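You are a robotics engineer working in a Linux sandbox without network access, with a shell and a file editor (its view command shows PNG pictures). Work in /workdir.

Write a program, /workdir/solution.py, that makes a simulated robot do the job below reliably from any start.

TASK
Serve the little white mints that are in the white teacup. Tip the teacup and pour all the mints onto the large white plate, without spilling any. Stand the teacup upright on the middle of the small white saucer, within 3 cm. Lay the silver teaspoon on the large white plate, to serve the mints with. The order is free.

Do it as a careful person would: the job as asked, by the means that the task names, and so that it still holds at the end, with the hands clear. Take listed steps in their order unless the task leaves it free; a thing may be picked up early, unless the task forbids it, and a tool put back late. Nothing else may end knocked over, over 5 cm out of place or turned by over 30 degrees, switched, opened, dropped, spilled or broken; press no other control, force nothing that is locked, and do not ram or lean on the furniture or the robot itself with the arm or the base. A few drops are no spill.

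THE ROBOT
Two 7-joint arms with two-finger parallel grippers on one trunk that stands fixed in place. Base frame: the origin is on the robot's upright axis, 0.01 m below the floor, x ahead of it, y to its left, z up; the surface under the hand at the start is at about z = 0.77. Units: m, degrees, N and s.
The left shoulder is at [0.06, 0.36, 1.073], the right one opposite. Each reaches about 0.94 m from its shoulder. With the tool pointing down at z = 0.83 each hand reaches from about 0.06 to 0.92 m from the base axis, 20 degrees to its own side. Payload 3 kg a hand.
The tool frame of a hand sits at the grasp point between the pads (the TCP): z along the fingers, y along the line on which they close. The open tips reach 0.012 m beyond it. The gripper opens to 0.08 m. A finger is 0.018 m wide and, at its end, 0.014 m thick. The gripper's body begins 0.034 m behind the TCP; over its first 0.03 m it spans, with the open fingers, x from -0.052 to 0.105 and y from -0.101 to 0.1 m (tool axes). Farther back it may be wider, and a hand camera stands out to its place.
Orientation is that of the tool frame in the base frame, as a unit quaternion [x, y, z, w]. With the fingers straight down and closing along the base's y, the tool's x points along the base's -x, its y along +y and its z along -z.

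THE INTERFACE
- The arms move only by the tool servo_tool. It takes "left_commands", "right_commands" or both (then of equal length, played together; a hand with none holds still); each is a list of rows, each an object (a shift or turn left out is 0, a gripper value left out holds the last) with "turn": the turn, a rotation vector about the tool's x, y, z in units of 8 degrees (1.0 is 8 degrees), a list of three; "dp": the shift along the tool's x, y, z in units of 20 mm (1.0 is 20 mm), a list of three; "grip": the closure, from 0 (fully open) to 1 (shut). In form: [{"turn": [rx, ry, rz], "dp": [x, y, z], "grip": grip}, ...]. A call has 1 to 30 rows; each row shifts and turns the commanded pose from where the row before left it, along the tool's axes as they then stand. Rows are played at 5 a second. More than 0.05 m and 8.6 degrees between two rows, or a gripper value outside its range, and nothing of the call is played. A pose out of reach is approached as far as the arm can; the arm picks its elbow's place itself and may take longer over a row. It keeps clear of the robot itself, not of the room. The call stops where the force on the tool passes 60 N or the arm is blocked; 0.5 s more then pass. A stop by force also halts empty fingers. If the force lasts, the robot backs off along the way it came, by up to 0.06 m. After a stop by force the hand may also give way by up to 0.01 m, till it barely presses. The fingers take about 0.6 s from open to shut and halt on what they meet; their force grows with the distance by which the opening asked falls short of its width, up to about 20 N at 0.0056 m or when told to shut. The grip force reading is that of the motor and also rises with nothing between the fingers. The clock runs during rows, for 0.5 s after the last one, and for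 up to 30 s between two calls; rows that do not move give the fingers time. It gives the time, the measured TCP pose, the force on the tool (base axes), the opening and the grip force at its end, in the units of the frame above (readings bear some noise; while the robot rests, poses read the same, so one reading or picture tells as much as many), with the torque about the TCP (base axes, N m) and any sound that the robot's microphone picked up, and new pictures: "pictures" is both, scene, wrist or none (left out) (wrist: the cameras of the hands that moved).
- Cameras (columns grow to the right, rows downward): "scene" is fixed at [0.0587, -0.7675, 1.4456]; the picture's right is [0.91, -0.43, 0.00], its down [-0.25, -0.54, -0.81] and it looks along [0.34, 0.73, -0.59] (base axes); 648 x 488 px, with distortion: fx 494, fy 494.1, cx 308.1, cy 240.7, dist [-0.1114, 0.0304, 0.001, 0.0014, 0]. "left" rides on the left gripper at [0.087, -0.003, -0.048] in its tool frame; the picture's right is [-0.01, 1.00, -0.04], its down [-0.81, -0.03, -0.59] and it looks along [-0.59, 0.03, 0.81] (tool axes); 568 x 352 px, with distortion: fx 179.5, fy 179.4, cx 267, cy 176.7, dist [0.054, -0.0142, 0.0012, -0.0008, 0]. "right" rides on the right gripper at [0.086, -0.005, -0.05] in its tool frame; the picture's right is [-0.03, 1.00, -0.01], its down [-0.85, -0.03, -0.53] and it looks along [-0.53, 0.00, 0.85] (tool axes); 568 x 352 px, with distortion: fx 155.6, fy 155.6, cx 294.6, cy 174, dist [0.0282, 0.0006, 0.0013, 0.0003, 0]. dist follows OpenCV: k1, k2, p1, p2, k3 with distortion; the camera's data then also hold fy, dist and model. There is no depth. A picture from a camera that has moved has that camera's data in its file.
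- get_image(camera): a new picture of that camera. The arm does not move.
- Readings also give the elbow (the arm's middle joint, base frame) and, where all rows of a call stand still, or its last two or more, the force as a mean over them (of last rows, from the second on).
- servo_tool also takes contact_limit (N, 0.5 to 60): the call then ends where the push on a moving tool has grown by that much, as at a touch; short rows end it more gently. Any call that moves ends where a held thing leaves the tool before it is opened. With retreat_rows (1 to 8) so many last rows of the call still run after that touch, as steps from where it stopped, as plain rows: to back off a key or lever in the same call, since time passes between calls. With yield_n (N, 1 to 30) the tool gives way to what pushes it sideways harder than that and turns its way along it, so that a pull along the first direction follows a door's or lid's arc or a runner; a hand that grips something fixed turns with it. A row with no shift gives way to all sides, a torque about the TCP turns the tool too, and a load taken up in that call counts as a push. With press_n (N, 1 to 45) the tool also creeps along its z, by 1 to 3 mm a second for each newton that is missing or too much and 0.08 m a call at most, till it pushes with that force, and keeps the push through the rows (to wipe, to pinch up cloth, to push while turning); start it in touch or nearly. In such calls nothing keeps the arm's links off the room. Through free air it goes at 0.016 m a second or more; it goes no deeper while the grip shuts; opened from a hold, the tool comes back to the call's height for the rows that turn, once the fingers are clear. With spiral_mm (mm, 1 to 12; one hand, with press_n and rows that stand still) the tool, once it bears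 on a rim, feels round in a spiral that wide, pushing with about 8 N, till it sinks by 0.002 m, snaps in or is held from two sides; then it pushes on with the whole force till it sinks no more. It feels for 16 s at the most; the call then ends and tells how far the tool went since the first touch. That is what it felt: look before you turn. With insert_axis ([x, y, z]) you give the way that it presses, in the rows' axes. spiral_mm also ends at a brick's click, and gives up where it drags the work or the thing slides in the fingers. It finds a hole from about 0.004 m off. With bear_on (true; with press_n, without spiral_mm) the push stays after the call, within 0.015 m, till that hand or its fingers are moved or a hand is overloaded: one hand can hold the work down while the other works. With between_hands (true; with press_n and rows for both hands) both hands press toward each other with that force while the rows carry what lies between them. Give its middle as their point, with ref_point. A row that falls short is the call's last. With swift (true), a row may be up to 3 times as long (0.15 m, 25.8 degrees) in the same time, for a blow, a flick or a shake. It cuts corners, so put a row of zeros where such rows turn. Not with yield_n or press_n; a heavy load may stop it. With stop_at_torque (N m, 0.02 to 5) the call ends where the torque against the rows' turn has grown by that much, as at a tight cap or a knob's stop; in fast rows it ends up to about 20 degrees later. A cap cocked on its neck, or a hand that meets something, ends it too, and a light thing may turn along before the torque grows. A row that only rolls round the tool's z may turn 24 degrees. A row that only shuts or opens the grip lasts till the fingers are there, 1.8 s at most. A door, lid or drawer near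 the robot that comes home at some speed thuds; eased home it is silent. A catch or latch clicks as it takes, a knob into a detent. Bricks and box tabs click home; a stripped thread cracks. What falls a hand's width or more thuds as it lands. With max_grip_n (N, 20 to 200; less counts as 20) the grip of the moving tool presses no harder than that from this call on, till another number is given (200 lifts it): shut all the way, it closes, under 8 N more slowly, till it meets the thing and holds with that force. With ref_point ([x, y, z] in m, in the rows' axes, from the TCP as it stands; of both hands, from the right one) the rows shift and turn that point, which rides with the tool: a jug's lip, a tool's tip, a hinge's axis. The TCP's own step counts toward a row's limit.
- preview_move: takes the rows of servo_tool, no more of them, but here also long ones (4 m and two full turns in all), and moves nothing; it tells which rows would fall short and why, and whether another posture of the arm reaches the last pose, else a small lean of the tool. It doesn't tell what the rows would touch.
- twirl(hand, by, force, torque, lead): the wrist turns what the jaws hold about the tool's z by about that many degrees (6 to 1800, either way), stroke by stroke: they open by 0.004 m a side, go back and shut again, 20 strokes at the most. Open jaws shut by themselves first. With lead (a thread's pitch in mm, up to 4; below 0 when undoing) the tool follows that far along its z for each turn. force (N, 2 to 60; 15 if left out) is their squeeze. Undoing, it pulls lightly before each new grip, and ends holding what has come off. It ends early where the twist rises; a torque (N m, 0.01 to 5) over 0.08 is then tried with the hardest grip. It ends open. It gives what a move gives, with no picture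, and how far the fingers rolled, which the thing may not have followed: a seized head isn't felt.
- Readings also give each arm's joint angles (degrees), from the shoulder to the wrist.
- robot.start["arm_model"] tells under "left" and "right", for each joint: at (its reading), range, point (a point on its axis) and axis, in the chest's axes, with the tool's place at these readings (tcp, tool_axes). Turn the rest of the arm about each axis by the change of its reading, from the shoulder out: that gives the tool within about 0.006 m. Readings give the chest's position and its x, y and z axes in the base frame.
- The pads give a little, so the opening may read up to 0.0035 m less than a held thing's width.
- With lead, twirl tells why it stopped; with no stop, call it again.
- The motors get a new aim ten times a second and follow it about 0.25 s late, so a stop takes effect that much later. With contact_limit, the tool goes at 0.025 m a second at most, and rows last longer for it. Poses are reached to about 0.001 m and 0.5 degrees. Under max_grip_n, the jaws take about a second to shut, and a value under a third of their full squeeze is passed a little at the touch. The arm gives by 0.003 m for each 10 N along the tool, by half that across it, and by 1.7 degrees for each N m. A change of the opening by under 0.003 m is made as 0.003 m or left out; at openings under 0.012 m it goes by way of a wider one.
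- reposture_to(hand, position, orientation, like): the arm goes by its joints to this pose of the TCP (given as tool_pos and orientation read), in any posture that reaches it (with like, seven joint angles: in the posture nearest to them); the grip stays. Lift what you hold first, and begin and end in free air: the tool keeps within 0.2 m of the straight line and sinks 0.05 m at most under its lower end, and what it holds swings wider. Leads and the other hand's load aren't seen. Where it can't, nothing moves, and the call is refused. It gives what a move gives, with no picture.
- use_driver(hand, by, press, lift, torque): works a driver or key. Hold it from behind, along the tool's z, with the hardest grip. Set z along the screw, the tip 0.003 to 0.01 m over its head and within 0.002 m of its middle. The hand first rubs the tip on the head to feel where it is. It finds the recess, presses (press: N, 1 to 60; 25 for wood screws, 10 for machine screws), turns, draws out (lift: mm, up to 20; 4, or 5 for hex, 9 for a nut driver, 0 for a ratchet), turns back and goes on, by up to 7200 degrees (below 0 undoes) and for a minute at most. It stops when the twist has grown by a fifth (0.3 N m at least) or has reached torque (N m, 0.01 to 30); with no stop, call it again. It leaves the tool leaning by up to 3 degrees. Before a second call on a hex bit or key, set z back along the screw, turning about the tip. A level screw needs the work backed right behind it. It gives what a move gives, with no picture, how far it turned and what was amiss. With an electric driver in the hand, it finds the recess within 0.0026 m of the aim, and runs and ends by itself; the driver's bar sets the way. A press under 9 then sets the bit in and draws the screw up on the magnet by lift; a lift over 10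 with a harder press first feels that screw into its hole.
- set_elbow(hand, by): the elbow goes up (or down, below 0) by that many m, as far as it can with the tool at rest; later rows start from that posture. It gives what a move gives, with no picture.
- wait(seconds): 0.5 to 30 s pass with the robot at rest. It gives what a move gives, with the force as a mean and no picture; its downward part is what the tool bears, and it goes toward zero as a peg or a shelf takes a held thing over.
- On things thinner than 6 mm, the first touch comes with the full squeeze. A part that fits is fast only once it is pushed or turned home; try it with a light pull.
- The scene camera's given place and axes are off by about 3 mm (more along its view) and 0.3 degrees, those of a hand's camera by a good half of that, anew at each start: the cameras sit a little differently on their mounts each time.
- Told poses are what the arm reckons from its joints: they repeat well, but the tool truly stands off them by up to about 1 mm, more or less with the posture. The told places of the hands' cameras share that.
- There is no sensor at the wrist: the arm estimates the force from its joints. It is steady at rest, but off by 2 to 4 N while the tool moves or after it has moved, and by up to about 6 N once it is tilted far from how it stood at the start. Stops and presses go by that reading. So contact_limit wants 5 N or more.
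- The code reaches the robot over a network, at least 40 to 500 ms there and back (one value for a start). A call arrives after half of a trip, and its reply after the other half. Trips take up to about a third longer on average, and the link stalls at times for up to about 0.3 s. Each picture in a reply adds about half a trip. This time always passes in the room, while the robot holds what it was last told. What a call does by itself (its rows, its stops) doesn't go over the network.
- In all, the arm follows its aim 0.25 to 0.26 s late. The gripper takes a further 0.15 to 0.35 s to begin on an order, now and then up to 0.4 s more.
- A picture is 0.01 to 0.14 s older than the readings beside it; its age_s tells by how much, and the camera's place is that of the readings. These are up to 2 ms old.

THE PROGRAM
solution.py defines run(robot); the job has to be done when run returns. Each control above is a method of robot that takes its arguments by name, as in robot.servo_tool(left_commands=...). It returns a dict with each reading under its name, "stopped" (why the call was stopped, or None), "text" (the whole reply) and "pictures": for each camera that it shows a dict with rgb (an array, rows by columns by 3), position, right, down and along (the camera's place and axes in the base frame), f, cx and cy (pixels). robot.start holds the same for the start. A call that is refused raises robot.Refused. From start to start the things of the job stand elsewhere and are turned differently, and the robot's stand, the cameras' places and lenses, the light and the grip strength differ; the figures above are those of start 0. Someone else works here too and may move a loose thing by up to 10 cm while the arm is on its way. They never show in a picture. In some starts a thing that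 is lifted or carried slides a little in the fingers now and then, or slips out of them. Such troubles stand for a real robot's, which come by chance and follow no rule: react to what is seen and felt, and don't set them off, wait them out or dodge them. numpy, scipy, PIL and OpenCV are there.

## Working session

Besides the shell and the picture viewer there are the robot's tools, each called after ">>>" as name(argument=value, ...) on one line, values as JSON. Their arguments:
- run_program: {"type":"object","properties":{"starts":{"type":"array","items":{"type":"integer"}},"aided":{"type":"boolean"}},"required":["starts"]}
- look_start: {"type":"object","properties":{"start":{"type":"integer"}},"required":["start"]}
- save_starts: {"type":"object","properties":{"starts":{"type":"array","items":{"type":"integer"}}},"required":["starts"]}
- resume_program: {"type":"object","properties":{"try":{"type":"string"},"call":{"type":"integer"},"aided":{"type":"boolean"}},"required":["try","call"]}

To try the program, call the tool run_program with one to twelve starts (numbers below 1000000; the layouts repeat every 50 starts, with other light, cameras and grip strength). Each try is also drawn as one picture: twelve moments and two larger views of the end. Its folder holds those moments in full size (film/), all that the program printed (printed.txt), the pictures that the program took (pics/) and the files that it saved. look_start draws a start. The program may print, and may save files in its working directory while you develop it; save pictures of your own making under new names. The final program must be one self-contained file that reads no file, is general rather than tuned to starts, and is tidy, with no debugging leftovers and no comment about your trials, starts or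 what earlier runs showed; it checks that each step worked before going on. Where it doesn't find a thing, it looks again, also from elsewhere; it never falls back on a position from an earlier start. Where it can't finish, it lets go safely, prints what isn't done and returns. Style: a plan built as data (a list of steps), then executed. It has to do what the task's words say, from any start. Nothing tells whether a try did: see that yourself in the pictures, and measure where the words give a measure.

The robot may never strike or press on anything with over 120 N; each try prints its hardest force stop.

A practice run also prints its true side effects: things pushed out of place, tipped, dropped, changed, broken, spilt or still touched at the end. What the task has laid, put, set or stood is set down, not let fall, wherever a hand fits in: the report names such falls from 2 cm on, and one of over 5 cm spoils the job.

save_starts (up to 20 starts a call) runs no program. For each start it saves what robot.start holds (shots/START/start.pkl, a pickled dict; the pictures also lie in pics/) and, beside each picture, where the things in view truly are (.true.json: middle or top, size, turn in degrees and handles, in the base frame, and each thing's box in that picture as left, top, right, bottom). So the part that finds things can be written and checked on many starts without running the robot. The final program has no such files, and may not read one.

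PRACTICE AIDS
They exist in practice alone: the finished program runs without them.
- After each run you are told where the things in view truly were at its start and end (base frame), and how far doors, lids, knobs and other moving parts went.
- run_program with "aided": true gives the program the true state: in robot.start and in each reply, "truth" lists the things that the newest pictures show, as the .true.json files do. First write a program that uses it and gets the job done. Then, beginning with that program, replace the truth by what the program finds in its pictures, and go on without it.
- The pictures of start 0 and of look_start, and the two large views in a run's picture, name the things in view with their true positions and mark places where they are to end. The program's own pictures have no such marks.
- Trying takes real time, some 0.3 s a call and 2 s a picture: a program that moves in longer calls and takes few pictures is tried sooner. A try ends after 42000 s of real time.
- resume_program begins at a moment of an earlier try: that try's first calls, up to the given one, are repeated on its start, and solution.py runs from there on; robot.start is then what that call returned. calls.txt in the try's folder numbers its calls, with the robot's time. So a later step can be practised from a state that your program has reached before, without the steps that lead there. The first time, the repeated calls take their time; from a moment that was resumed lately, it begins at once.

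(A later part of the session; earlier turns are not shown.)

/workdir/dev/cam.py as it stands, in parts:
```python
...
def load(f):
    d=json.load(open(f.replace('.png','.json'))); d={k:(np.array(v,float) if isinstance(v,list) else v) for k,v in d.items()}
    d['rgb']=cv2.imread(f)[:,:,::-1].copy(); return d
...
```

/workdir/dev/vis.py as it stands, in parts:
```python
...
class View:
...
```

View /workdir/tmp/a.jpg

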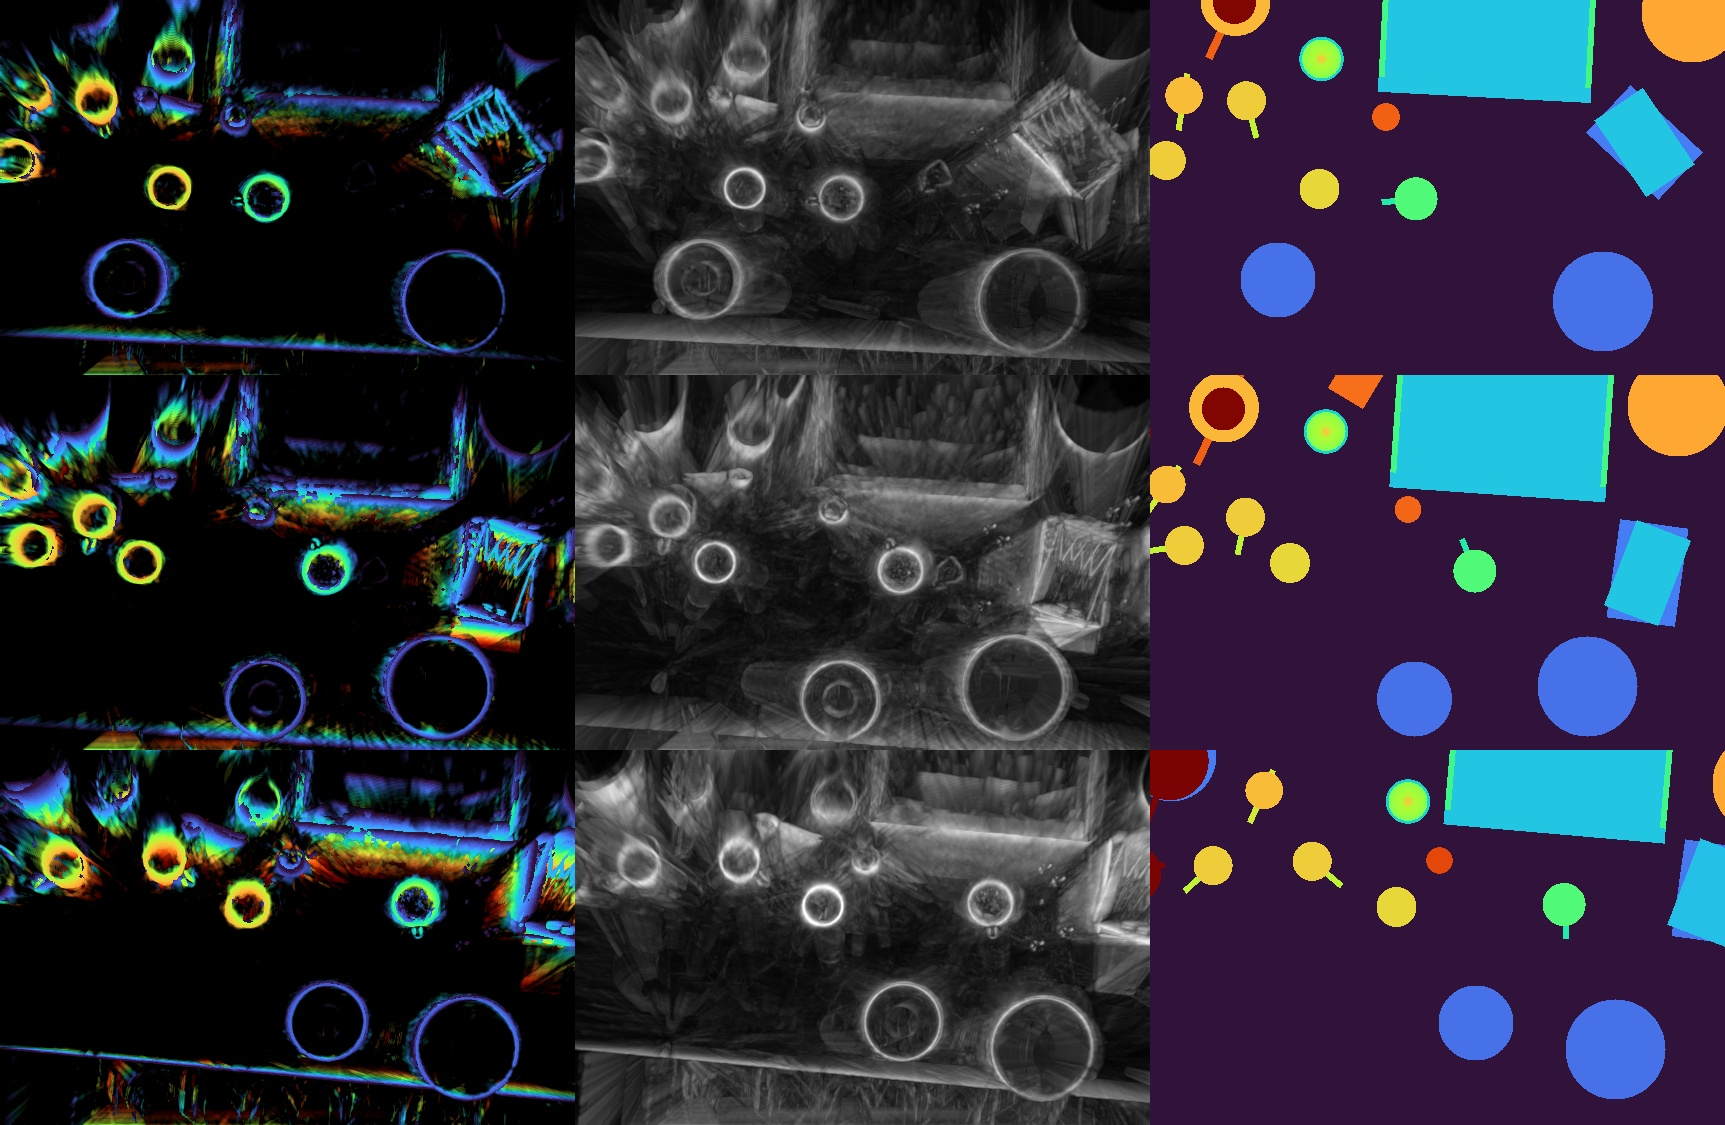

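```bash
cd /workdir; mkdir -p src
cat > src/p1_geometry.py <<'E'
"""Serve the mints: pour them from the teacup onto the plate, stand the cup on the
saucer and lay the teaspoon on the plate.

Poses are 4 x 4 matrices in the base frame; lengths are in m and angles in degrees.
"""
import itertools

import cv2
import numpy as np
from scipy import ndimage, optimize
from scipy.spatial.transform import Rotation


# ---------------------------------------------------------------- geometry

def unit(v):
    return v / np.maximum(np.linalg.norm(v, axis=-1, keepdims=True), 1e-9)


def dot(a, b):
    return (a * b).sum(-1)


def wrap(angle):
    return (angle + 180) % 360 - 180


def heading(angle):
    """Level unit vector(s) at this bearing."""
    a = np.radians(angle)
    return np.stack([np.cos(a), np.sin(a), np.zeros_like(a)], -1)


def bearing(v):
    return np.degrees(np.arctan2(v[..., 1], v[..., 0]))


def gap(a, b):
    """Distance between places as seen from above."""
    return np.linalg.norm(np.asarray(a)[..., :2] - np.asarray(b)[..., :2], axis=-1)


def shift(x=0.0, y=0.0, z=0.0):
    pose = np.eye(4)
    pose[:3, 3] = x, y, z
    return pose


def turn(axis, angle):
    i, j = {"x": (1, 2), "y": (2, 0), "z": (0, 1)}[axis]
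    c, s, _ = heading(angle)
    pose = np.eye(4)
    pose[[i, i, j, j], [i, j, i, j]] = c, -s, s, c
    return pose


def pose_of(place, rotation):
    pose = shift(*place)
    pose[:3, :3] = rotation.as_matrix()
    return pose


def at_height(pose, z):
    return shift(z=z - pose[2, 3]) @ pose


def carried(poses, points):
    """Where points that ride with a pose (or with each of many poses) lie."""
    return points @ np.swapaxes(poses[..., :3, :3], -1, -2) + poses[..., None, :3, 3]


def angle_between(a, b):
    return np.degrees(Rotation.from_matrix(a[:3, :3].T @ b[:3, :3]).magnitude())


def box(xs, ys, zs, spacing=1.0):
    """Points on the faces of a box."""
    ticks = [np.linspace(a, b, int(np.ceil(abs(b - a) / spacing)) + 1) for a, b in (xs, ys, zs)]
    points = np.stack(np.meshgrid(*ticks, indexing="ij"), -1)
    outer = np.ones(points.shape[:3], bool)
    outer[1:-1, 1:-1, 1:-1] = False
    return points[outer]


def lathe(profile, count=24):
    """Points on circles about z, one circle for each (radius, z)."""
    around = heading(np.arange(count) * 360 / count)
    return np.vstack([around * radius + [0, 0, z] for radius, z in profile])


E
cat > src/p2_arm.py <<'E'
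# ---------------------------------------------------------------- the arm and its hand

HANDS = ("left", "right")
DOWN = turn("y", 180)
UPPER_ARM, FOREARM, ELBOW_OFFSET, WRIST_OFFSET, TOOL_LENGTH = 0.316, 0.384, 0.0825, 0.088, 0.207
FULL_OPENING, FINGERTIP = 0.08, 0.012

HAND_BODY = np.vstack([
    box((-0.019, 0.019), (-0.102, 0.102), (-0.06, -0.034), 0.013),
    box((-0.027, 0.027), (-0.102, 0.102), (-0.11, -0.075), 0.03),
    box((-0.054, -0.03), (-0.018, 0.018), (-0.08, -0.041), 0.02),      # block on the back
    box((-0.03, 0.03), (0.05, 0.095), (-0.15, -0.11), 0.03),           # tab on the wrist
    lathe([(0.045, -z) for z in np.arange(0.105, 0.3, 0.032)], 12),    # wrist
])
CAMERA_BODY = box((-0.016, 0.016), (-0.014, 0.014), (-0.028, 0.0), 0.016)


def finger_blocks(opening):
    """Corners of the pad and of the shank of both fingers."""
    y = opening / 2
    pad = box((-0.01, 0.01), (y, y + 0.014), (-0.007, FINGERTIP))
    shank = np.vstack([box((-0.011, 0.011), (y + 0.002, y + 0.015), (-0.004, -0.004)),
                       box((-0.013, 0.013), (y + 0.005, y + 0.029), (-0.035, -0.035))])
    return [block * [1, side, 1] for side in (1, -1) for block in (pad, shank)]


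class Arm:
    """The kinematics of one arm with its elbow on top, and the shape of its hand."""

    def __init__(self, name, start, tool, picture):
        model = start["arm_model"][name]
        self.name = name
        self.inward = -1 if name == "left" else 1
        self.shoulder = np.add(start["chest position"], model["point"][0])
        self.limits = np.array(model["range"], float)
        camera = shift(*picture["position"])
        camera[:3, :3] = Rotation.from_matrix(
            np.transpose([picture["right"], picture["down"], picture["along"]])).as_matrix()
        self.camera = np.linalg.inv(tool) @ camera
        self.body = np.vstack([HAND_BODY, carried(self.camera, CAMERA_BODY)])

    def bearing_to(self, place):
        return bearing(np.asarray(place)[..., :2] - self.shoulder[:2])

    def posture(self, poses):
        """Joint angles for tool poses, and the wrist's place as seen from the shoulder."""
        along = poses[..., :3, 2]
        flange = poses[..., :3, 3] - TOOL_LENGTH * along - self.shoulder
        upper, fore = np.hypot(UPPER_ARM, ELBOW_OFFSET), np.hypot(FOREARM, ELBOW_OFFSET)
        wrist = flange - WRIST_OFFSET * heading(bearing(flange))
        for _ in range(16):
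            span = np.linalg.norm(wrist, axis=-1)
            rise = np.arcsin(wrist[..., 2] / span)
            at_wrist = np.arccos(np.clip((span**2 + fore**2 - upper**2) / (2 * span * fore), -1, 1))
            pitch = rise - at_wrist - np.arctan2(ELBOW_OFFSET, FOREARM)
            forearm = heading(bearing(wrist)) * np.cos(pitch)[..., None]
            forearm[..., 2] = np.sin(pitch)
            offset = unit(forearm - along * dot(forearm, along)[..., None])
            wrist = (wrist + flange - WRIST_OFFSET * offset) / 2
        at_shoulder = np.arccos(np.clip((span**2 + upper**2 - fore**2) / (2 * span * upper), -1, 1))
        lift = rise + at_shoulder + np.arctan2(ELBOW_OFFSET, UPPER_ARM)
        elbow_axis, wrist_axis = heading(bearing(wrist) + 90), unit(np.cross(forearm, along))

        def twist(a, b, axis):
            return self.inward * np.degrees(np.arctan2(dot(np.cross(a, b), axis), dot(a, b)))

        middle = self.limits[6].mean()
        joints = [self.inward * bearing(wrist), 90 - np.degrees(lift), np.zeros_like(span),
                  np.degrees(lift - pitch), twist(elbow_axis, wrist_axis, forearm),
                  np.degrees(np.arccos(np.clip(dot(forearm, along), -1, 1))),
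                  wrap(twist(wrist_axis, poses[..., :3, 1], along) - middle) + middle]
        return np.stack(joints, -1), wrist

    def ease(self, poses):
        """About how many degrees each pose keeps from a joint's stop, a straight wrist and
        a folded or stretched elbow; below 0 it is out of the arm's range."""
        joints, wrist = self.posture(poses)
        stops = np.minimum(joints - self.limits[:, 0], self.limits[:, 1] - joints).min(-1) - 8
        stretch = (0.708 - np.linalg.norm(wrist, axis=-1)) * 500
        return np.min([stops, stretch, 159 - joints[..., 3], joints[..., 5] - 10], 0)

    def unwind(self, pose):
        """A pose as place, yaw and lean, with the yaw counted as the last joint has to turn."""
        along = pose[:3, 2]
        lean = unit(np.cross([0, 0, -1], along)) * np.arccos(np.clip(-along[2], -1, 1))
        yaw = bearing(Rotation.from_rotvec(-lean).apply(pose[:3, 1])) - 90
        joints, _ = self.posture(pose)
        by_joints = self.inward * (joints[0] - joints[6])
        yaw = by_joints + wrap(yaw - by_joints)
        return np.r_[pose[:3, 3], yaw, np.degrees(lean @ turn("z", yaw)[:3, :3])]

    def route(self, stations, step=0.035, swing=7.5):
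        """Poses in small steps from the first station through all the others."""
        marks = [self.unwind(pose) for pose in stations]
        poses = []
        for a, b in zip(marks, marks[1:]):
            count = max(np.linalg.norm((b - a)[:3]) / step, np.linalg.norm((b - a)[3:]) / swing, 1)
            for mark in np.linspace(a, b, int(np.ceil(count)) + 1)[1:]:
                lean = pose_of((0, 0, 0), Rotation.from_rotvec(mark[4:], degrees=True))
                poses.append(shift(*mark[:3]) @ turn("z", mark[3]) @ lean @ DOWN)
        return np.array(poses)

    def looking_from(self, eye):
        """The tool pose that has the camera look down from this place, or from the nearest
        one in reach. Far out, the hand is turned round so that the camera leads."""
        out, distance = self.bearing_to(eye), max(gap(eye, self.shoulder), 0.3)
        while True:
            yaw, tilt = (90, 0) if distance > 0.58 else (-90, np.interp(distance, (0.4, 0.58), (5, 15)))
            pose = (shift(*self.shoulder[:2], eye[2]) @ turn("z", out) @ shift(distance) @ turn("y", -tilt)
                    @ turn("z", yaw) @ DOWN @ np.linalg.inv(self.camera))
            if distance < 0.35 or self.ease(pose) > 3:
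                return pose
            distance -= 0.01


E
cat > src/p5_rig.py <<'E'
# ---------------------------------------------------------------- the robot

class Trouble(Exception):
    """A step did not work out."""


class Stopped(Trouble):
    """A move ended early."""


class Rig:
    """Moves the hands through absolute poses and takes pictures."""

    def __init__(self, robot):
        self.robot = robot
        self.readings = robot.start
        self.arms = {name: Arm(name, robot.start, self.pose(name), robot.start["pictures"][name])
                     for name in HANDS}

    def pose(self, hand):
        return pose_of(self.readings[hand + "_tool_pos"],
                       Rotation.from_quat(self.readings[hand + "_orientation"]))

    def opening(self, hand):
        return self.readings[hand + "_opening"]

    def rows(self, hand, poses):
        rows, before = [], self.pose(hand)
        for pose in poses:
            step = np.linalg.inv(before) @ pose
            rows.append({"dp": (step[:3, 3] / 0.02).tolist(),
                         "turn": (Rotation.from_matrix(step[:3, :3]).as_rotvec(degrees=True) / 8).tolist()})
            before = pose
        return rows

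    def play(self, rows_by_hand, **options):
        """Plays rows for one or both hands; tells why they were stopped, if they were."""
        count = max(map(len, rows_by_hand.values()))
        for first in range(0, count, 30):
            commands = {hand + "_commands": (rows + [{}] * (count - len(rows)))[first:first + 30]
                        for hand, rows in rows_by_hand.items()}
            self.readings = self.robot.servo_tool(**commands, **options)
            if self.readings["stopped"]:
                break
        return self.readings["stopped"]

    def follow(self, hand, poses, **options):
        """Takes the tool through closely spaced poses and checks that it got there."""
        for first in range(0, len(poses), 30):
            part = poses[first:first + 30]
            reason = self.play({hand: self.rows(hand, part)}, **options)
            if reason:
                raise Stopped(reason)
            if not self.is_at(hand, part[-1]):
                raise Trouble(f"the {hand} hand fell short of its aim")

    def is_at(self, hand, pose):
        now = self.pose(hand)
        return np.linalg.norm(now[:3, 3] - pose[:3, 3]) < 0.008 and angle_between(now, pose) < 3

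    def move(self, hand, *stations, step=0.035, swing=7.0, **options):
        self.follow(hand, self.arms[hand].route([self.pose(hand), *stations], step, swing), **options)

    def view(self, camera):
        picture = self.robot.get_image(camera=camera)["pictures"][camera]
        if camera in HANDS:
            return View(picture, self.pose(camera), self.opening(camera))
        return View(picture)


E
cat > dev/tail_collect.py <<'E'
import pickle
def run(robot):
    rig=Rig(robot); D={'survey':[],'spoon':[],'cup':[]}; T={}
    def shot(h,key):
        rep=robot.get_image(camera=h); p=dict(rep['pictures'][h]); p['hand']=h; p['tool']=rig.pose(h); p['truth']=rep['truth']; p['opening']=rig.opening(h); D[key].append(p)
        for t in rep['truth']:
            if 'centre' in t: T[t['name']]=t
    L=[(.42,.36),(.42,.18),(.40,0.),(.54,0.05),(.60,.18),(.62,.36),(.84,.32),(.86,.17),(.80,.02)]
    R=[(.42,-.13),(.40,-.31),(.38,-.49),(.58,-.47),(.62,-.30),(.58,-.13),(.82,-.12),(.84,-.28),(.80,-.44)]
    for l,r in zip(L,R):
        P={h:rig.arms[h].looking_from(np.array([*e,1.12])) for h,e in(('left',l),('right',r))}
        why=rig.play({h:rig.rows(h,rig.arms[h].route([rig.pose(h),p]))+[{}] for h,p in P.items()})
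        for h in HANDS:
            if why or not rig.is_at(h,P[h]): print('short',h,l,why,rig.readings[h+'_joint angles'],rig.arms[h].posture(P[h])[0].round())
            shot(h,'survey')
    for h,key,name in(('right','cup','teacup'),('left','spoon','teaspoon')):
        o='left' if h=='right' else 'right'
        rig.move(o,shift(.38,-.48*rig.arms[o].inward,1.1)@DOWN)
        s=np.array(T[name]['centre']); s[2]=1.03; a=rig.arms[h].bearing_to(s)
        for k in ((140,-140,-70,0,70) if h=='left' else (130,-130,0)):
            P=rig.arms[h].looking_from(s+(.08 if h=='left' else .05)*heading(a+k))
            try: rig.move(h,P,P)
            except Trouble as e: print(e,key,k,rig.readings[h+'_joint angles'],rig.arms[h].posture(P)[0].round())
            shot(h,key)
    pickle.dump(D,open('data.pkl','wb'))
E
cat src/p1* src/p2* src/p5* dev/tail_collect.py > solution.py; python3 - <<'E'
import pickle
from solution import *
class R: start=pickle.load(open('shots/0/start.pkl','rb'))
rig=Rig(R)
np.set_printoptions(suppress=True,linewidth=150)
for h,L in(('left',[(.42,.36),(.40,0.),(.54,0.05),(.62,.36),(.65,.36),(.84,.32),(.86,.17),(.80,.02),(.95,.1)]),('right',[(.38,-.49),(.58,-.13),(.82,-.12),(.80,-.44)])):
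    a=rig.arms[h]; print(a.posture(rig.pose(h))[0].round(1))
    for e in L:
      o=[]
      for z in(1.12,1.03):
        P=a.looking_from(np.array([*e,z])); o+=[(P@a.camera)[:2,3].round(2),P[2,3].round(2),a.posture(P)[0].round(),a.ease(P).round()]
      print(e,*o)
E
```

```text
[ 24.2  -9.1   0.  118.   -0.   71.   24.2]
(0.42, 0.36) [0.42 0.36] 1.03 [ -1.  -2.   0. 124.   2.  89.  -0.] 35.0 [0.42 0.36] 0.94 [ -1.   5.   0. 130.   2.  76.  -1.] 29.0
(0.4, 0.0) [0.4 0. ] 1.04 [46. 19.  0. 96.  2. 92. -0.] 57.0 [0.4 0. ] 0.95 [ 46.  24.   0. 102.   2.  81.  -1.] 57.0
(0.54, 0.05) [0.54 0.05] 1.04 [32. 32.  0. 75.  2. 95.  0.] 25.0 [0.54 0.05] 0.95 [32. 35.  0. 82.  2. 84. -0.] 35.0
(0.62, 0.36) [0.62 0.36] 1.04 [-1. 30.  0. 78.  2. 95. -0.] 30.0 [0.62 0.36] 0.95 [-1. 33.  0. 86.  2. 84. -0.] 40.0
(0.65, 0.36) [0.63 0.36] 1.04 [-1. 32.  0. 75.  2. 95.  0.] 26.0 [0.63 0.36] 0.95 [-1. 35.  0. 83.  2. 84. -0.] 36.0
(0.84, 0.32) [0.84 0.32] 1.03 [   3.   23.    0.  107.  -10.   14. -170.] 4.0 [0.63 0.33] 0.95 [ 2. 35.  0. 82.  2. 84. -0.] 36.0
(0.86, 0.17) [0.86 0.17] 1.03 [  13.   30.    0.   96.   -8.   18. -172.] 8.0 [0.62 0.23] 0.95 [13. 35.  0. 82.  2. 84. -0.] 35.0
(0.8, 0.02) [0.8  0.02] 1.03 [  25.   29.    0.   98.   -8.   17. -172.] 7.0 [0.58 0.12] 0.95 [24. 36.  0. 81.  2. 84. -0.] 34.0
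(0.95, 0.1) [0.95 0.1 ] 1.03 [  17.   54.    0.   55.   -5.   35. -175.] 5.0 [0.95 0.1 ] 0.94 [  16.   60.    0.   58.   -6.   26. -174.] 7.0
[  6.2  -6.8   0.  127.9  -0.   58.9   6.2]
(0.38, -0.49) [ 0.38 -0.49] 1.04 [-21.  -7.   0. 129.  -0.  85.  -0.] 30.0 [ 0.38 -0.49] 0.95 [-21.   1.   0. 135.  -0.  71.  -0.] 24.0
(0.58, -0.13) [ 0.58 -0.13] 1.05 [25. 28.  0. 80. -1. 90. -1.] 32.0 [ 0.58 -0.13] 0.96 [25. 32.  0. 87. -1. 78. -1.] 42.0
(0.82, -0.12) [ 0.82 -0.12] 1.03 [  17.   25.    0.  101.    3.   22. -185.] 12.0 [ 0.61 -0.19] 0.96 [18. 34.  0. 85. -1. 79. -1.] 39.0
(0.8, -0.44) [ 0.8  -0.44] 1.03 [  -7.   17.    0.  114.    4.   17. -186.] 7.0 [ 0.63 -0.42] 0.96 [-5. 33.  0. 85. -1. 79. -1.] 40.0
```

```bash
cd /workdir; python3 - <<'E'
s=open('src/p2_arm.py').read()
i=s.index('        out, distance = self.bearing_to(eye)')
s=s[:i]+'''        wanted = max(gap(eye, self.shoulder), 0.3)
        yaw, tilts = (90, (-10, -20, -30, 0)) if wanted > 0.6 else (-90, (5, 12, 20, 28))
        for distance in np.arange(wanted, 0.29, -0.01):
            for tilt in tilts:
                pose = (shift(*self.shoulder[:2], eye[2]) @ turn("z", self.bearing_to(eye)) @ shift(distance)
                        @ turn("y", -tilt) @ turn("z", yaw) @ DOWN @ np.linalg.inv(self.camera))
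                if self.ease(pose) > 12:
                    return pose
        return pose


'''
open('src/p2_arm.py','w').write(s)
E
cat src/p1* src/p2* src/p5* dev/tail_collect.py > solution.py; python3 - <<'E'
import pickle
from solution import *
class R: start=pickle.load(open('shots/0/start.pkl','rb'))
rig=Rig(R)
np.set_printoptions(suppress=True,linewidth=150)
a=rig.arms['left']
for x in (.3,.6,.65,.67,.72,.8,.9,1.):
      o=[]
      for z in(1.12,1.03):
        P=a.looking_from(np.array([x,.36,z])); o+=[(P@a.camera)[0,2:].round(2),P[2,3].round(2),a.posture(P)[0].round(),a.ease(P).round()]
      print(x,*o)
E
```

```text
0.3 [0.09 0.36] 1.03 [ -1. -12.   0. 135.   2.  88.  -1.] 24.0 [0.09 0.36] 0.94 [ -1.  -4.   0. 141.   2.  74.  -1.] 18.0
0.6 [0.09 0.6 ] 1.03 [ -1.  30.   0.  79.   2. 102.   0.] 30.0 [0.09 0.6 ] 0.94 [-1. 34.  0. 85.  2. 91. -0.] 40.0
0.65 [0.21 0.65] 1.04 [ -1.  38.   0.  64.   2. 102.   0.] 13.0 [0.09 0.65] 0.94 [-1. 46.  0. 66.  2. 99.  0.] 15.0
0.67 [-0.34  0.67] 1.05 [   1.   -7.    0.  135.   -5.   36. -175.] 24.0 [-0.34  0.67] 0.96 [   0.    3.    0.  139.   -7.   22. -173.] 12.0
0.72 [-0.34  0.72] 1.05 [   1.    2.    0.  125.   -4.   37. -175.] 26.0 [-0.34  0.72] 0.96 [   0.   10.    0.  129.   -6.   25. -174.] 15.0
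0.8 [-0.17  0.8 ] 1.04 [   0.   15.    0.  113.   -6.   26. -174.] 16.0 [-0.34  0.8 ] 0.96 [   0.   21.    0.  112.   -5.   31. -175.] 21.0
0.9 [-0.17  0.9 ] 1.04 [   0.   32.    0.   87.   -5.   35. -175.] 25.0 [-0.17  0.9 ] 0.95 [   0.   39.    0.   90.   -6.   26. -174.] 16.0
1.0 [0.   0.97] 1.03 [   0.   48.    0.   65.   -5.   31. -175.] 14.0 [0.   0.97] 0.94 [   0.   55.    0.   67.   -7.   22. -173.] 12.0
```

>>> run_program(starts=[50,52,53,56,58,59,61,62,63,64,68,69], aided=true)

```text
start 50: the program ran to its end; ended at 71 s after 46 calls; force stops 0; side effects: none; picture: runs/008_start50/film.png
truly, at the start (base frame, m): teacup middle [0.466, 0.086, 0.801], turned -167.0 degrees; side plate middle [0.346, -0.34, 0.78], turned 55.0 degrees; saucer top [0.396, 0.289, 0.776], turned 59.0 degrees; teaspoon middle [0.715, 0.135, 0.777], turned 102.0 degrees; mug middle [0.704, 0.288, 0.817], turned -148.0 degrees; tumbler middle [0.587, 0.172, 0.816], turned 42.0 degrees; mug middle [0.575, 0.39, 0.817], turned -156.0 degrees; poetry book middle [0.612, -0.419, 0.802], turned 78.0 degrees; milk jug middle [0.775, 0.404, 0.82], turned -141.0 degrees; teapot lid middle [0.919, 0.283, 0.899], turned 100.0 degrees; tea timer middle [0.72, -0.018, 0.828], turned 85.0 degrees; sugar bowl lid middle [0.854, 0.143, 0.846], turned 77.0 degrees; travel book middle [0.612, -0.419, 0.782], turned 91.0 degrees; saucer middle [0.396, 0.289, 0.78], turned 59.0 degrees; sugar bowl middle [0.854, 0.143, 0.802], turned 77.0 degrees; teapot middle [0.92, 0.28, 0.829], turned 100.0 degrees
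truly, at the end (base frame, m): teacup middle [0.466, 0.086, 0.801], turned -167.0 degrees; side plate middle [0.346, -0.34, 0.78], turned 55.0 degrees; saucer top [0.396, 0.289, 0.776], turned 59.0 degrees; teaspoon middle [0.715, 0.135, 0.777], turned 102.0 degrees; mug middle [0.704, 0.288, 0.817], turned -148.0 degrees; tumbler middle [0.587, 0.172, 0.816], turned 42.0 degrees; sugar bowl lid middle [0.854, 0.143, 0.846], turned 77.0 degrees; sugar bowl middle [0.854, 0.143, 0.802], turned 77.0 degrees; teapot lid middle [0.919, 0.283, 0.899], turned 100.0 degrees; tea timer middle [0.72, -0.018, 0.828], turned 85.0 degrees; mug middle [0.575, 0.39, 0.817], turned -156.0 degrees; milk jug middle [0.775, 0.404, 0.82], turned -141.0 degrees; teapot middle [0.92, 0.28, 0.829], turned 100.0 degrees; lid middle [1.0, 0.078, 0.877], turned 102.0 degrees; saucer middle [0.396, 0.289, 0.78], turned 59.0 degrees; tea tin middle [1.0, 0.078, 0.826], turned 102.0 degrees
truly, parts that move: kettle lid turns from 0 (shut) to 82 (open) degrees: -0 at the start, -0 to -0 on the way, -0 at the end

start 52: the program ran to its end; ended at 75 s after 46 calls; force stops 0; side effects: none; picture: runs/008_start52/film.png
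truly, at the start (base frame, m): teacup middle [0.641, 0.001, 0.791], turned -178.0 degrees; side plate middle [0.37, -0.446, 0.77], turned -3.0 degrees; saucer top [0.455, -0.091, 0.766], turned 19.0 degrees; teaspoon middle [0.815, 0.088, 0.767], turned -82.0 degrees; saucer middle [0.455, -0.091, 0.77], turned 19.0 degrees; poetry book middle [0.614, -0.486, 0.791], turned 51.0 degrees; travel book middle [0.614, -0.486, 0.771], turned 64.0 degrees
truly, at the end (base frame, m): teacup middle [0.641, 0.001, 0.791], turned -178.0 degrees; side plate middle [0.37, -0.446, 0.77], turned -3.0 degrees; saucer top [0.455, -0.091, 0.766], turned 19.0 degrees; teaspoon middle [0.815, 0.088, 0.767], turned -82.0 degrees; sugar bowl lid middle [0.91, 0.084, 0.836], turned 74.0 degrees; mug middle [0.706, 0.289, 0.807], turned 139.0 degrees; sugar bowl middle [0.91, 0.084, 0.792], turned 74.0 degrees; tumbler middle [0.654, 0.181, 0.806], turned 75.0 degrees; teapot lid middle [1.025, 0.251, 0.889], turned 47.0 degrees; tea timer middle [0.779, -0.048, 0.823], turned 62.0 degrees; lid middle [1.034, 0.072, 0.867], turned 119.0 degrees; teapot middle [1.023, 0.248, 0.819], turned 47.0 degrees; milk jug middle [0.852, 0.377, 0.81], turned -164.0 degrees; tea tin middle [1.034, 0.072, 0.816], turned 119.0 degrees; mug middle [0.709, 0.451, 0.807], turned 167.0 degrees; poetry book middle [0.614, -0.486, 0.791], turned 51.0 degrees
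truly, parts that move: kettle lid turns from 0 (shut) to 82 (open) degrees: -0 at the start, -0 to -0 on the way, -0 at the end

start 53: the program ran to its end; ended at 67 s after 46 calls; force stops 0; side effects: none; picture: runs/008_start53/film.png
truly, at the start (base frame, m): teacup middle [0.677, -0.28, 0.784], turned -176.0 degrees; side plate middle [0.4, -0.382, 0.763], turned 177.0 degrees; saucer top [0.453, -0.103, 0.759], turned -157.0 degrees; teaspoon middle [0.836, 0.124, 0.76], turned 75.0 degrees; tea timer middle [0.778, -0.03, 0.815], turned 29.0 degrees; tumbler middle [0.685, 0.056, 0.799], turned 136.0 degrees; poetry book middle [0.714, -0.576, 0.784], turned 69.0 degrees; saucer middle [0.453, -0.103, 0.763], turned -157.0 degrees; travel book middle [0.714, -0.576, 0.764], turned 82.0 degrees; sugar bowl lid middle [0.896, 0.033, 0.829], turned 121.0 degrees; mug middle [0.764, 0.21, 0.8], turned -130.0 degrees; sugar bowl middle [0.896, 0.033, 0.785], turned 121.0 degrees
truly, at the end (base frame, m): teacup middle [0.677, -0.28, 0.784], turned -176.0 degrees; side plate middle [0.4, -0.382, 0.763], turned 177.0 degrees; saucer top [0.453, -0.103, 0.759], turned -157.0 degrees; teaspoon middle [0.836, 0.124, 0.76], turned 75.0 degrees; mug middle [0.764, 0.21, 0.8], turned -130.0 degrees; milk jug middle [0.906, 0.326, 0.803], turned 156.0 degrees; sugar bowl lid middle [0.896, 0.033, 0.829], turned 121.0 degrees; sugar bowl middle [0.896, 0.033, 0.785], turned 121.0 degrees; tumbler middle [0.685, 0.056, 0.799], turned 136.0 degrees; tea timer middle [0.778, -0.03, 0.815], turned 29.0 degrees; teapot lid middle [1.092, 0.244, 0.882], turned 102.0 degrees; mug middle [0.755, 0.437, 0.8], turned 132.0 degrees; lid middle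 [1.069, 0.054, 0.86], turned 127.0 degrees; teapot middle [1.093, 0.241, 0.812], turned 102.0 degrees; tea tin middle [1.069, 0.054, 0.809], turned 127.0 degrees; kettle lid middle [0.983, 0.507, 0.968], turned to -0.0 degrees (shut 0.0, open 82.0)
truly, parts that move: kettle lid turns from 0 (shut) to 82 (open) degrees: -0 at the start, -0 to -0 on the way, -0 at the end

start 56: the program ran to its end; ended at 72 s after 45 calls; force stops 0; side effects: none; picture: runs/008_start56/film.png
truly, at the start (base frame, m): teacup middle [0.593, -0.034, 0.794], turned -99.0 degrees; side plate middle [0.488, -0.18, 0.773], turned 159.0 degrees; saucer top [0.397, 0.107, 0.769], turned 100.0 degrees; teaspoon middle [0.629, 0.08, 0.77], turned 166.0 degrees; tumbler middle [0.62, 0.183, 0.809], turned 76.0 degrees; saucer middle [0.397, 0.107, 0.773], turned 100.0 degrees; tea timer middle [0.695, -0.02, 0.82], turned 87.0 degrees; poetry book middle [0.6, -0.43, 0.795], turned 35.0 degrees; mug middle [0.66, 0.312, 0.81], turned 176.0 degrees; travel book middle [0.6, -0.43, 0.774], turned 48.0 degrees; sugar bowl lid middle [0.84, 0.126, 0.839], turned 29.0 degrees; mug middle [0.641, 0.434, 0.81], turned 180.0 degrees; sugar bowl middle [0.84, 0.126, 0.795], turned 29.0 degrees
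truly, at the end (base frame, m): teacup middle [0.593, -0.034, 0.794], turned -99.0 degrees; side plate middle [0.488, -0.18, 0.773], turned 159.0 degrees; saucer top [0.397, 0.107, 0.769], turned 100.0 degrees; teaspoon middle [0.629, 0.08, 0.77], turned 166.0 degrees; tumbler middle [0.62, 0.183, 0.809], turned 76.0 degrees; mug middle [0.66, 0.312, 0.81], turned 176.0 degrees; tea timer middle [0.695, -0.02, 0.82], turned 87.0 degrees; sugar bowl lid middle [0.84, 0.126, 0.839], turned 29.0 degrees; sugar bowl middle [0.84, 0.126, 0.795], turned 29.0 degrees; saucer middle [0.397, 0.107, 0.773], turned 100.0 degrees; mug middle [0.641, 0.434, 0.81], turned 180.0 degrees; milk jug middle [0.779, 0.386, 0.813], turned -151.0 degrees; teapot lid middle [0.966, 0.247, 0.892], turned 134.0 degrees; poetry book middle [0.6, -0.43, 0.795], turned 35.0 degrees; teapot middle [0.968, 0.245, 0.822], turned 134.0 degrees; travel book middle [0.6, -0.43, 0.774], turned 48.0 degrees
truly, parts that move: kettle lid turns from 0 (shut) to 82 (open) degrees: -0 at the start, -0 to -0 on the way, -0 at the end

start 58: the program ran to its end; ended at 59 s after 46 calls; force stops 0; side effects: none; picture: runs/008_start58/film.png
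truly, at the start (base frame, m): teacup middle [0.6, 0.03, 0.799], turned 96.0 degrees; side plate middle [0.396, -0.357, 0.778], turned 22.0 degrees; saucer top [0.439, 0.293, 0.774], turned -124.0 degrees; teaspoon middle [0.796, 0.21, 0.775], turned 79.0 degrees; tumbler middle [0.621, 0.21, 0.814], turned 138.0 degrees; saucer middle [0.439, 0.293, 0.778], turned -124.0 degrees; tea timer middle [0.765, 0.077, 0.828], turned 95.0 degrees; poetry book middle [0.714, -0.439, 0.799], turned 124.0 degrees; travel book middle [0.714, -0.439, 0.78], turned 137.0 degrees; mug middle [0.779, 0.351, 0.815], turned -165.0 degrees; sugar bowl lid middle [0.881, 0.206, 0.844], turned 95.0 degrees; mug middle [0.667, 0.532, 0.815], turned 125.0 degrees; sugar bowl middle [0.881, 0.206, 0.8], turned 95.0 degrees
truly, at the end (base frame, m): teacup middle [0.6, 0.03, 0.799], turned 96.0 degrees; side plate middle [0.396, -0.357, 0.778], turned 22.0 degrees; saucer top [0.439, 0.293, 0.774], turned -124.0 degrees; teaspoon middle [0.796, 0.21, 0.775], turned 79.0 degrees; mug middle [0.779, 0.351, 0.815], turned -165.0 degrees; sugar bowl lid middle [0.881, 0.206, 0.844], turned 95.0 degrees; sugar bowl middle [0.881, 0.206, 0.8], turned 95.0 degrees; tumbler middle [0.621, 0.21, 0.814], turned 138.0 degrees; tea timer middle [0.765, 0.077, 0.828], turned 95.0 degrees; milk jug middle [0.795, 0.484, 0.818], turned 171.0 degrees; teapot lid middle [0.994, 0.38, 0.897], turned 155.0 degrees; teapot middle [0.997, 0.378, 0.827], turned 155.0 degrees; mug middle [0.667, 0.532, 0.815], turned 125.0 degrees; lid middle [1.049, 0.18, 0.875], turned 95.0 degrees; tea tin middle [1.049, 0.18, 0.824], turned 95.0 degrees; saucer middle [0.439, 0.293, 0.778], turned -124.0 degrees

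start 59: the program ran to its end; ended at 65 s after 45 calls; force stops 0; side effects: none; picture: runs/008_start59/film.png
truly, at the start (base frame, m): teacup middle [0.595, -0.097, 0.791], turned 126.0 degrees; side plate middle [0.378, -0.453, 0.77], turned -163.0 degrees; saucer top [0.418, 0.127, 0.766], turned -33.0 degrees; teaspoon middle [0.785, 0.215, 0.767], turned 77.0 degrees; tumbler middle [0.685, 0.169, 0.806], turned 53.0 degrees; saucer middle [0.418, 0.127, 0.77], turned -33.0 degrees; tea timer middle [0.749, 0.003, 0.821], turned 108.0 degrees; mug middle [0.702, 0.296, 0.808], turned -153.0 degrees; poetry book middle [0.642, -0.489, 0.792], turned 97.0 degrees; travel book middle [0.642, -0.489, 0.772], turned 110.0 degrees; mug middle [0.673, 0.422, 0.808], turned 105.0 degrees; sugar bowl lid middle [0.891, 0.162, 0.836], turned 40.0 degrees; sugar bowl middle [0.891, 0.162, 0.793], turned 40.0 degrees
truly, at the end (base frame, m): teacup middle [0.595, -0.097, 0.791], turned 126.0 degrees; side plate middle [0.378, -0.453, 0.77], turned -163.0 degrees; saucer top [0.418, 0.127, 0.766], turned -33.0 degrees; teaspoon middle [0.785, 0.215, 0.767], turned 77.0 degrees; mug middle [0.702, 0.296, 0.808], turned -153.0 degrees; tumbler middle [0.685, 0.169, 0.806], turned 53.0 degrees; milk jug middle [0.808, 0.424, 0.81], turned -173.0 degrees; mug middle [0.673, 0.422, 0.808], turned 105.0 degrees; sugar bowl lid middle [0.891, 0.162, 0.836], turned 40.0 degrees; sugar bowl middle [0.891, 0.162, 0.793], turned 40.0 degrees; teapot lid middle [1.005, 0.327, 0.889], turned 147.0 degrees; teapot middle [1.008, 0.325, 0.819], turned 147.0 degrees; tea timer middle [0.749, 0.003, 0.821], turned 108.0 degrees; kettle lid middle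 [0.933, 0.581, 0.975], turned to -0.0 degrees (shut 0.0, open 82.0); lid middle [1.031, 0.09, 0.867], turned 82.0 degrees; kettle middle [0.907, 0.591, 0.874], turned 158.0 degrees
truly, parts that move: kettle lid turns from 0 (shut) to 82 (open) degrees: -0 at the start, -0 to -0 on the way, -0 at the end

start 61: the program ran to its end; ended at 66 s after 45 calls; force stops 0; side effects: none; picture: runs/008_start61/film.png
truly, at the start (base frame, m): teacup middle [0.667, -0.152, 0.789], turned 29.0 degrees; side plate middle [0.457, -0.519, 0.768], turned 54.0 degrees; saucer top [0.44, 0.192, 0.764], turned 168.0 degrees; teaspoon middle [0.813, 0.124, 0.765], turned 100.0 degrees; poetry book middle [0.685, -0.497, 0.791], turned 83.0 degrees; travel book middle [0.685, -0.497, 0.77], turned 96.0 degrees; saucer middle [0.44, 0.192, 0.768], turned 168.0 degrees
truly, at the end (base frame, m): teacup middle [0.667, -0.152, 0.789], turned 29.0 degrees; side plate middle [0.457, -0.519, 0.768], turned 54.0 degrees; saucer top [0.44, 0.192, 0.764], turned 168.0 degrees; teaspoon middle [0.813, 0.124, 0.765], turned 100.0 degrees; mug middle [0.798, 0.261, 0.806], turned -159.0 degrees; tumbler middle [0.73, 0.092, 0.804], turned 78.0 degrees; milk jug middle [0.867, 0.361, 0.808], turned 156.0 degrees; sugar bowl lid middle [0.974, 0.093, 0.834], turned 75.0 degrees; teapot lid middle [1.026, 0.285, 0.887], turned 121.0 degrees; sugar bowl middle [0.974, 0.093, 0.791], turned 75.0 degrees; tea timer middle [0.778, -0.042, 0.822], turned 75.0 degrees; mug middle [0.722, 0.418, 0.806], turned -177.0 degrees; teapot middle [1.028, 0.282, 0.818], turned 121.0 degrees; lid middle [1.095, 0.058, 0.865], turned 110.0 degrees; tea tin middle [1.095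, 0.058, 0.815], turned 110.0 degrees; kettle middle [0.943, 0.535, 0.872], turned 160.0 degrees
truly, parts that move: kettle lid turns from 0 (shut) to 82 (open) degrees: -0 at the start, -0 to -0 on the way, -0 at the end

start 62: the program ran to its end; ended at 77 s after 45 calls; force stops 0; side effects: none; picture: runs/008_start62/film.png
truly, at the start (base frame, m): teacup middle [0.619, -0.096, 0.792], turned 22.0 degrees; side plate middle [0.376, -0.326, 0.771], turned -177.0 degrees; saucer top [0.351, 0.02, 0.767], turned -135.0 degrees; teaspoon middle [0.796, 0.266, 0.768], turned -92.0 degrees; tea timer middle [0.73, 0.033, 0.82], turned 80.0 degrees; poetry book middle [0.603, -0.446, 0.793], turned 69.0 degrees; travel book middle [0.603, -0.446, 0.773], turned 82.0 degrees; tumbler middle [0.623, 0.269, 0.807], turned 111.0 degrees; sugar bowl lid middle [0.886, 0.197, 0.837], turned 54.0 degrees
truly, at the end (base frame, m): teacup middle [0.619, -0.096, 0.792], turned 22.0 degrees; side plate middle [0.376, -0.326, 0.771], turned -177.0 degrees; saucer top [0.351, 0.02, 0.767], turned -135.0 degrees; teaspoon middle [0.796, 0.266, 0.768], turned -92.0 degrees; mug middle [0.696, 0.362, 0.809], turned 168.0 degrees; teapot lid middle [0.931, 0.402, 0.89], turned 154.0 degrees; milk jug middle [0.769, 0.523, 0.811], turned 145.0 degrees; teapot middle [0.934, 0.4, 0.82], turned 154.0 degrees; tumbler middle [0.623, 0.269, 0.807], turned 111.0 degrees; mug middle [0.655, 0.499, 0.809], turned 99.0 degrees; sugar bowl lid middle [0.886, 0.197, 0.837], turned 54.0 degrees; sugar bowl middle [0.886, 0.197, 0.794], turned 54.0 degrees; kettle middle [0.864, 0.632, 0.875], turned 161.0 degrees; lid middle [0.987, 0.137, 0.868],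 turned 59.0 degrees; tea tin middle [0.987, 0.137, 0.818], turned 59.0 degrees; tea timer middle [0.73, 0.033, 0.82], turned 80.0 degrees
truly, parts that move: kettle lid turns from 0 (shut) to 82 (open) degrees: -0 at the start, -0 to -0 on the way, -0 at the end

start 63: the program ran to its end; ended at 74 s after 45 calls; force stops 0; side effects: none; picture: runs/008_start63/film.png
truly, at the start (base frame, m): teacup middle [0.676, -0.067, 0.795], turned 111.0 degrees; side plate middle [0.434, -0.337, 0.774], turned -23.0 degrees; saucer top [0.48, 0.213, 0.77], turned 138.0 degrees; teaspoon middle [0.755, 0.194, 0.771], turned 125.0 degrees; tumbler middle [0.641, 0.138, 0.81], turned 65.0 degrees; saucer middle [0.48, 0.213, 0.774], turned 138.0 degrees; tea timer middle [0.759, 0.092, 0.822], turned 98.0 degrees; poetry book middle [0.694, -0.437, 0.796], turned 74.0 degrees; travel book middle [0.694, -0.437, 0.776], turned 87.0 degrees
truly, at the end (base frame, m): teacup middle [0.676, -0.067, 0.795], turned 111.0 degrees; side plate middle [0.434, -0.337, 0.774], turned -23.0 degrees; saucer top [0.48, 0.213, 0.77], turned 138.0 degrees; teaspoon middle [0.755, 0.194, 0.771], turned 125.0 degrees; sugar bowl lid middle [0.86, 0.222, 0.84], turned 108.0 degrees; mug middle [0.721, 0.388, 0.811], turned -159.0 degrees; sugar bowl middle [0.86, 0.222, 0.796], turned 108.0 degrees; tea timer middle [0.759, 0.092, 0.822], turned 98.0 degrees; tumbler middle [0.641, 0.138, 0.81], turned 65.0 degrees; teapot lid middle [0.956, 0.408, 0.893], turned 81.0 degrees; milk jug middle [0.792, 0.487, 0.814], turned -169.0 degrees; teapot middle [0.956, 0.404, 0.823], turned 81.0 degrees; lid middle [0.997, 0.176, 0.871], turned 112.0 degrees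; mug middle [0.656, 0.533, 0.811], turned -161.0 degrees; saucer middle [0.48, 0.213, 0.774], turned 138.0 degrees; tea tin middle [0.997, 0.176, 0.82], turned 112.0 degrees
truly, parts that move: kettle lid turns from 0 (shut) to 82 (open) degrees: -0 at the start, -0 to -0 on the way, -0 at the end

start 64: the program ran to its end; ended at 58 s after 45 calls; force stops 0; side effects: none; picture: runs/008_start64/film.png
truly, at the start (base frame, m): teacup middle [0.715, 0.014, 0.788], turned 47.0 degrees; side plate middle [0.468, -0.41, 0.767], turned -5.0 degrees; saucer top [0.378, 0.274, 0.763], turned -139.0 degrees; teaspoon middle [0.734, 0.293, 0.764], turned -85.0 degrees; poetry book middle [0.727, -0.338, 0.789], turned 112.0 degrees; travel book middle [0.727, -0.338, 0.769], turned 125.0 degrees; tumbler middle [0.644, 0.269, 0.803], turned 103.0 degrees; saucer middle [0.378, 0.274, 0.767], turned -139.0 degrees; tea timer middle [0.786, 0.174, 0.818], turned 97.0 degrees
truly, at the end (base frame, m): teacup middle [0.715, 0.014, 0.788], turned 47.0 degrees; side plate middle [0.468, -0.41, 0.767], turned -5.0 degrees; saucer top [0.378, 0.274, 0.763], turned -139.0 degrees; teaspoon middle [0.734, 0.293, 0.764], turned -85.0 degrees; mug middle [0.718, 0.446, 0.805], turned -107.0 degrees; tumbler middle [0.644, 0.269, 0.803], turned 103.0 degrees; sugar bowl lid middle [0.851, 0.304, 0.833], turned 81.0 degrees; sugar bowl middle [0.851, 0.304, 0.79], turned 81.0 degrees; mug middle [0.596, 0.545, 0.805], turned 129.0 degrees; tea timer middle [0.786, 0.174, 0.818], turned 97.0 degrees; milk jug middle [0.71, 0.597, 0.807], turned 180.0 degrees; teapot lid middle [0.957, 0.53, 0.886], turned 174.0 degrees; teapot middle [0.96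, 0.529, 0.816], turned 174.0 degrees; lid middle [1.047, 0.34, 0.864], turned 86.0 degrees; saucer middle [0.378, 0.274, 0.767], turned -139.0 degrees; tea tin middle [1.047, 0.34, 0.814], turned 86.0 degrees

start 68: the program ran to its end; ended at 68 s after 46 calls; force stops 0; side effects: none; picture: runs/008_start68/film.png
truly, at the start (base frame, m): teacup middle [0.646, 0.056, 0.8], turned -169.0 degrees; side plate middle [0.408, -0.225, 0.779], turned -142.0 degrees; saucer top [0.439, 0.2, 0.775], turned 150.0 degrees; teaspoon middle [0.703, 0.215, 0.776], turned -101.0 degrees; tumbler middle [0.606, 0.257, 0.815], turned 109.0 degrees; saucer middle [0.439, 0.2, 0.779], turned 150.0 degrees; mug middle [0.623, 0.368, 0.817], turned -147.0 degrees; tea timer middle [0.75, 0.085, 0.827], turned 106.0 degrees; sugar bowl lid middle [0.801, 0.195, 0.845], turned 72.0 degrees; poetry book middle [0.666, -0.426, 0.801], turned 65.0 degrees; sugar bowl middle [0.801, 0.195, 0.802], turned 72.0 degrees; travel book middle [0.666, -0.426, 0.781], turned 78.0 degrees; mug middle [0.611, 0.539, 0.817], turned 144.0 degrees
truly, at the end (base frame, m): teacup middle [0.646, 0.056, 0.8], turned -169.0 degrees; side plate middle [0.408, -0.225, 0.779], turned -142.0 degrees; saucer top [0.439, 0.2, 0.775], turned 150.0 degrees; teaspoon middle [0.703, 0.215, 0.776], turned -101.0 degrees; mug middle [0.623, 0.368, 0.817], turned -147.0 degrees; tumbler middle [0.606, 0.257, 0.815], turned 109.0 degrees; sugar bowl lid middle [0.801, 0.195, 0.845], turned 72.0 degrees; sugar bowl middle [0.801, 0.195, 0.802], turned 72.0 degrees; teapot lid middle [0.886, 0.39, 0.898], turned 103.0 degrees; tea timer middle [0.75, 0.085, 0.827], turned 106.0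 degrees; teapot middle [0.887, 0.386, 0.829], turned 103.0 degrees; mug middle [0.611, 0.539, 0.817], turned 144.0 degrees; milk jug middle [0.775, 0.53, 0.819], turned -161.0 degrees; saucer middle [0.439, 0.2, 0.779], turned 150.0 degrees; lid middle [0.994, 0.214, 0.876], turned 44.0 degrees; tea tin middle [0.994, 0.214, 0.826], turned 44.0 degrees

start 69: the program ran to its end; ended at 77 s after 45 calls; force stops 0; side effects: none; picture: runs/008_start69/film.png
truly, at the start (base frame, m): teacup middle [0.619, -0.244, 0.793], turned -37.0 degrees; side plate middle [0.409, -0.082, 0.772], turned -146.0 degrees; saucer top [0.407, 0.276, 0.768], turned 6.0 degrees; teaspoon middle [0.77, 0.201, 0.769], turned 87.0 degrees; tumbler middle [0.602, 0.153, 0.808], turned 93.0 degrees; saucer middle [0.407, 0.276, 0.772], turned 6.0 degrees; mug middle [0.655, 0.268, 0.809], turned -134.0 degrees; tea timer middle [0.687, 0.052, 0.82], turned 78.0 degrees; mug middle [0.622, 0.497, 0.809], turned 156.0 degrees
truly, at the end (base frame, m): teacup middle [0.619, -0.244, 0.793], turned -37.0 degrees; side plate middle [0.409, -0.082, 0.772], turned -146.0 degrees; saucer top [0.407, 0.276, 0.768], turned 6.0 degrees; teaspoon middle [0.77, 0.201, 0.769], turned 87.0 degrees; mug middle [0.655, 0.268, 0.809], turned -134.0 degrees; sugar bowl lid middle [0.859, 0.171, 0.838], turned 89.0 degrees; sugar bowl middle [0.859, 0.171, 0.794], turned 89.0 degrees; milk jug middle [0.76, 0.457, 0.812], turned -156.0 degrees; tumbler middle [0.602, 0.153, 0.808], turned 93.0 degrees; lid middle [0.975, 0.164, 0.869], turned 94.0 degrees; teapot lid middle [0.994, 0.377, 0.891], turned 54.0 degrees; tea timer middle [0.687, 0.052, 0.82], turned 78.0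 degrees; mug middle [0.622, 0.497, 0.809], turned 156.0 degrees; teapot middle [0.992, 0.374, 0.821], turned 54.0 degrees; tea tin middle [0.975, 0.164, 0.818], turned 94.0 degrees; kettle middle [0.841, 0.631, 0.876], turned 164.0 degrees
truly, parts that move: kettle lid turns from 0 (shut) to 82 (open) degrees: -0 at the start, -0 to -0 on the way, -0 at the end
```

```bash
cd /workdir; for d in runs/008_*; do n=${d##*start}; cp $d/data.pkl data/$n.pkl; done; cat runs/008_*/printed.txt | head
```

```text
(no output)
```

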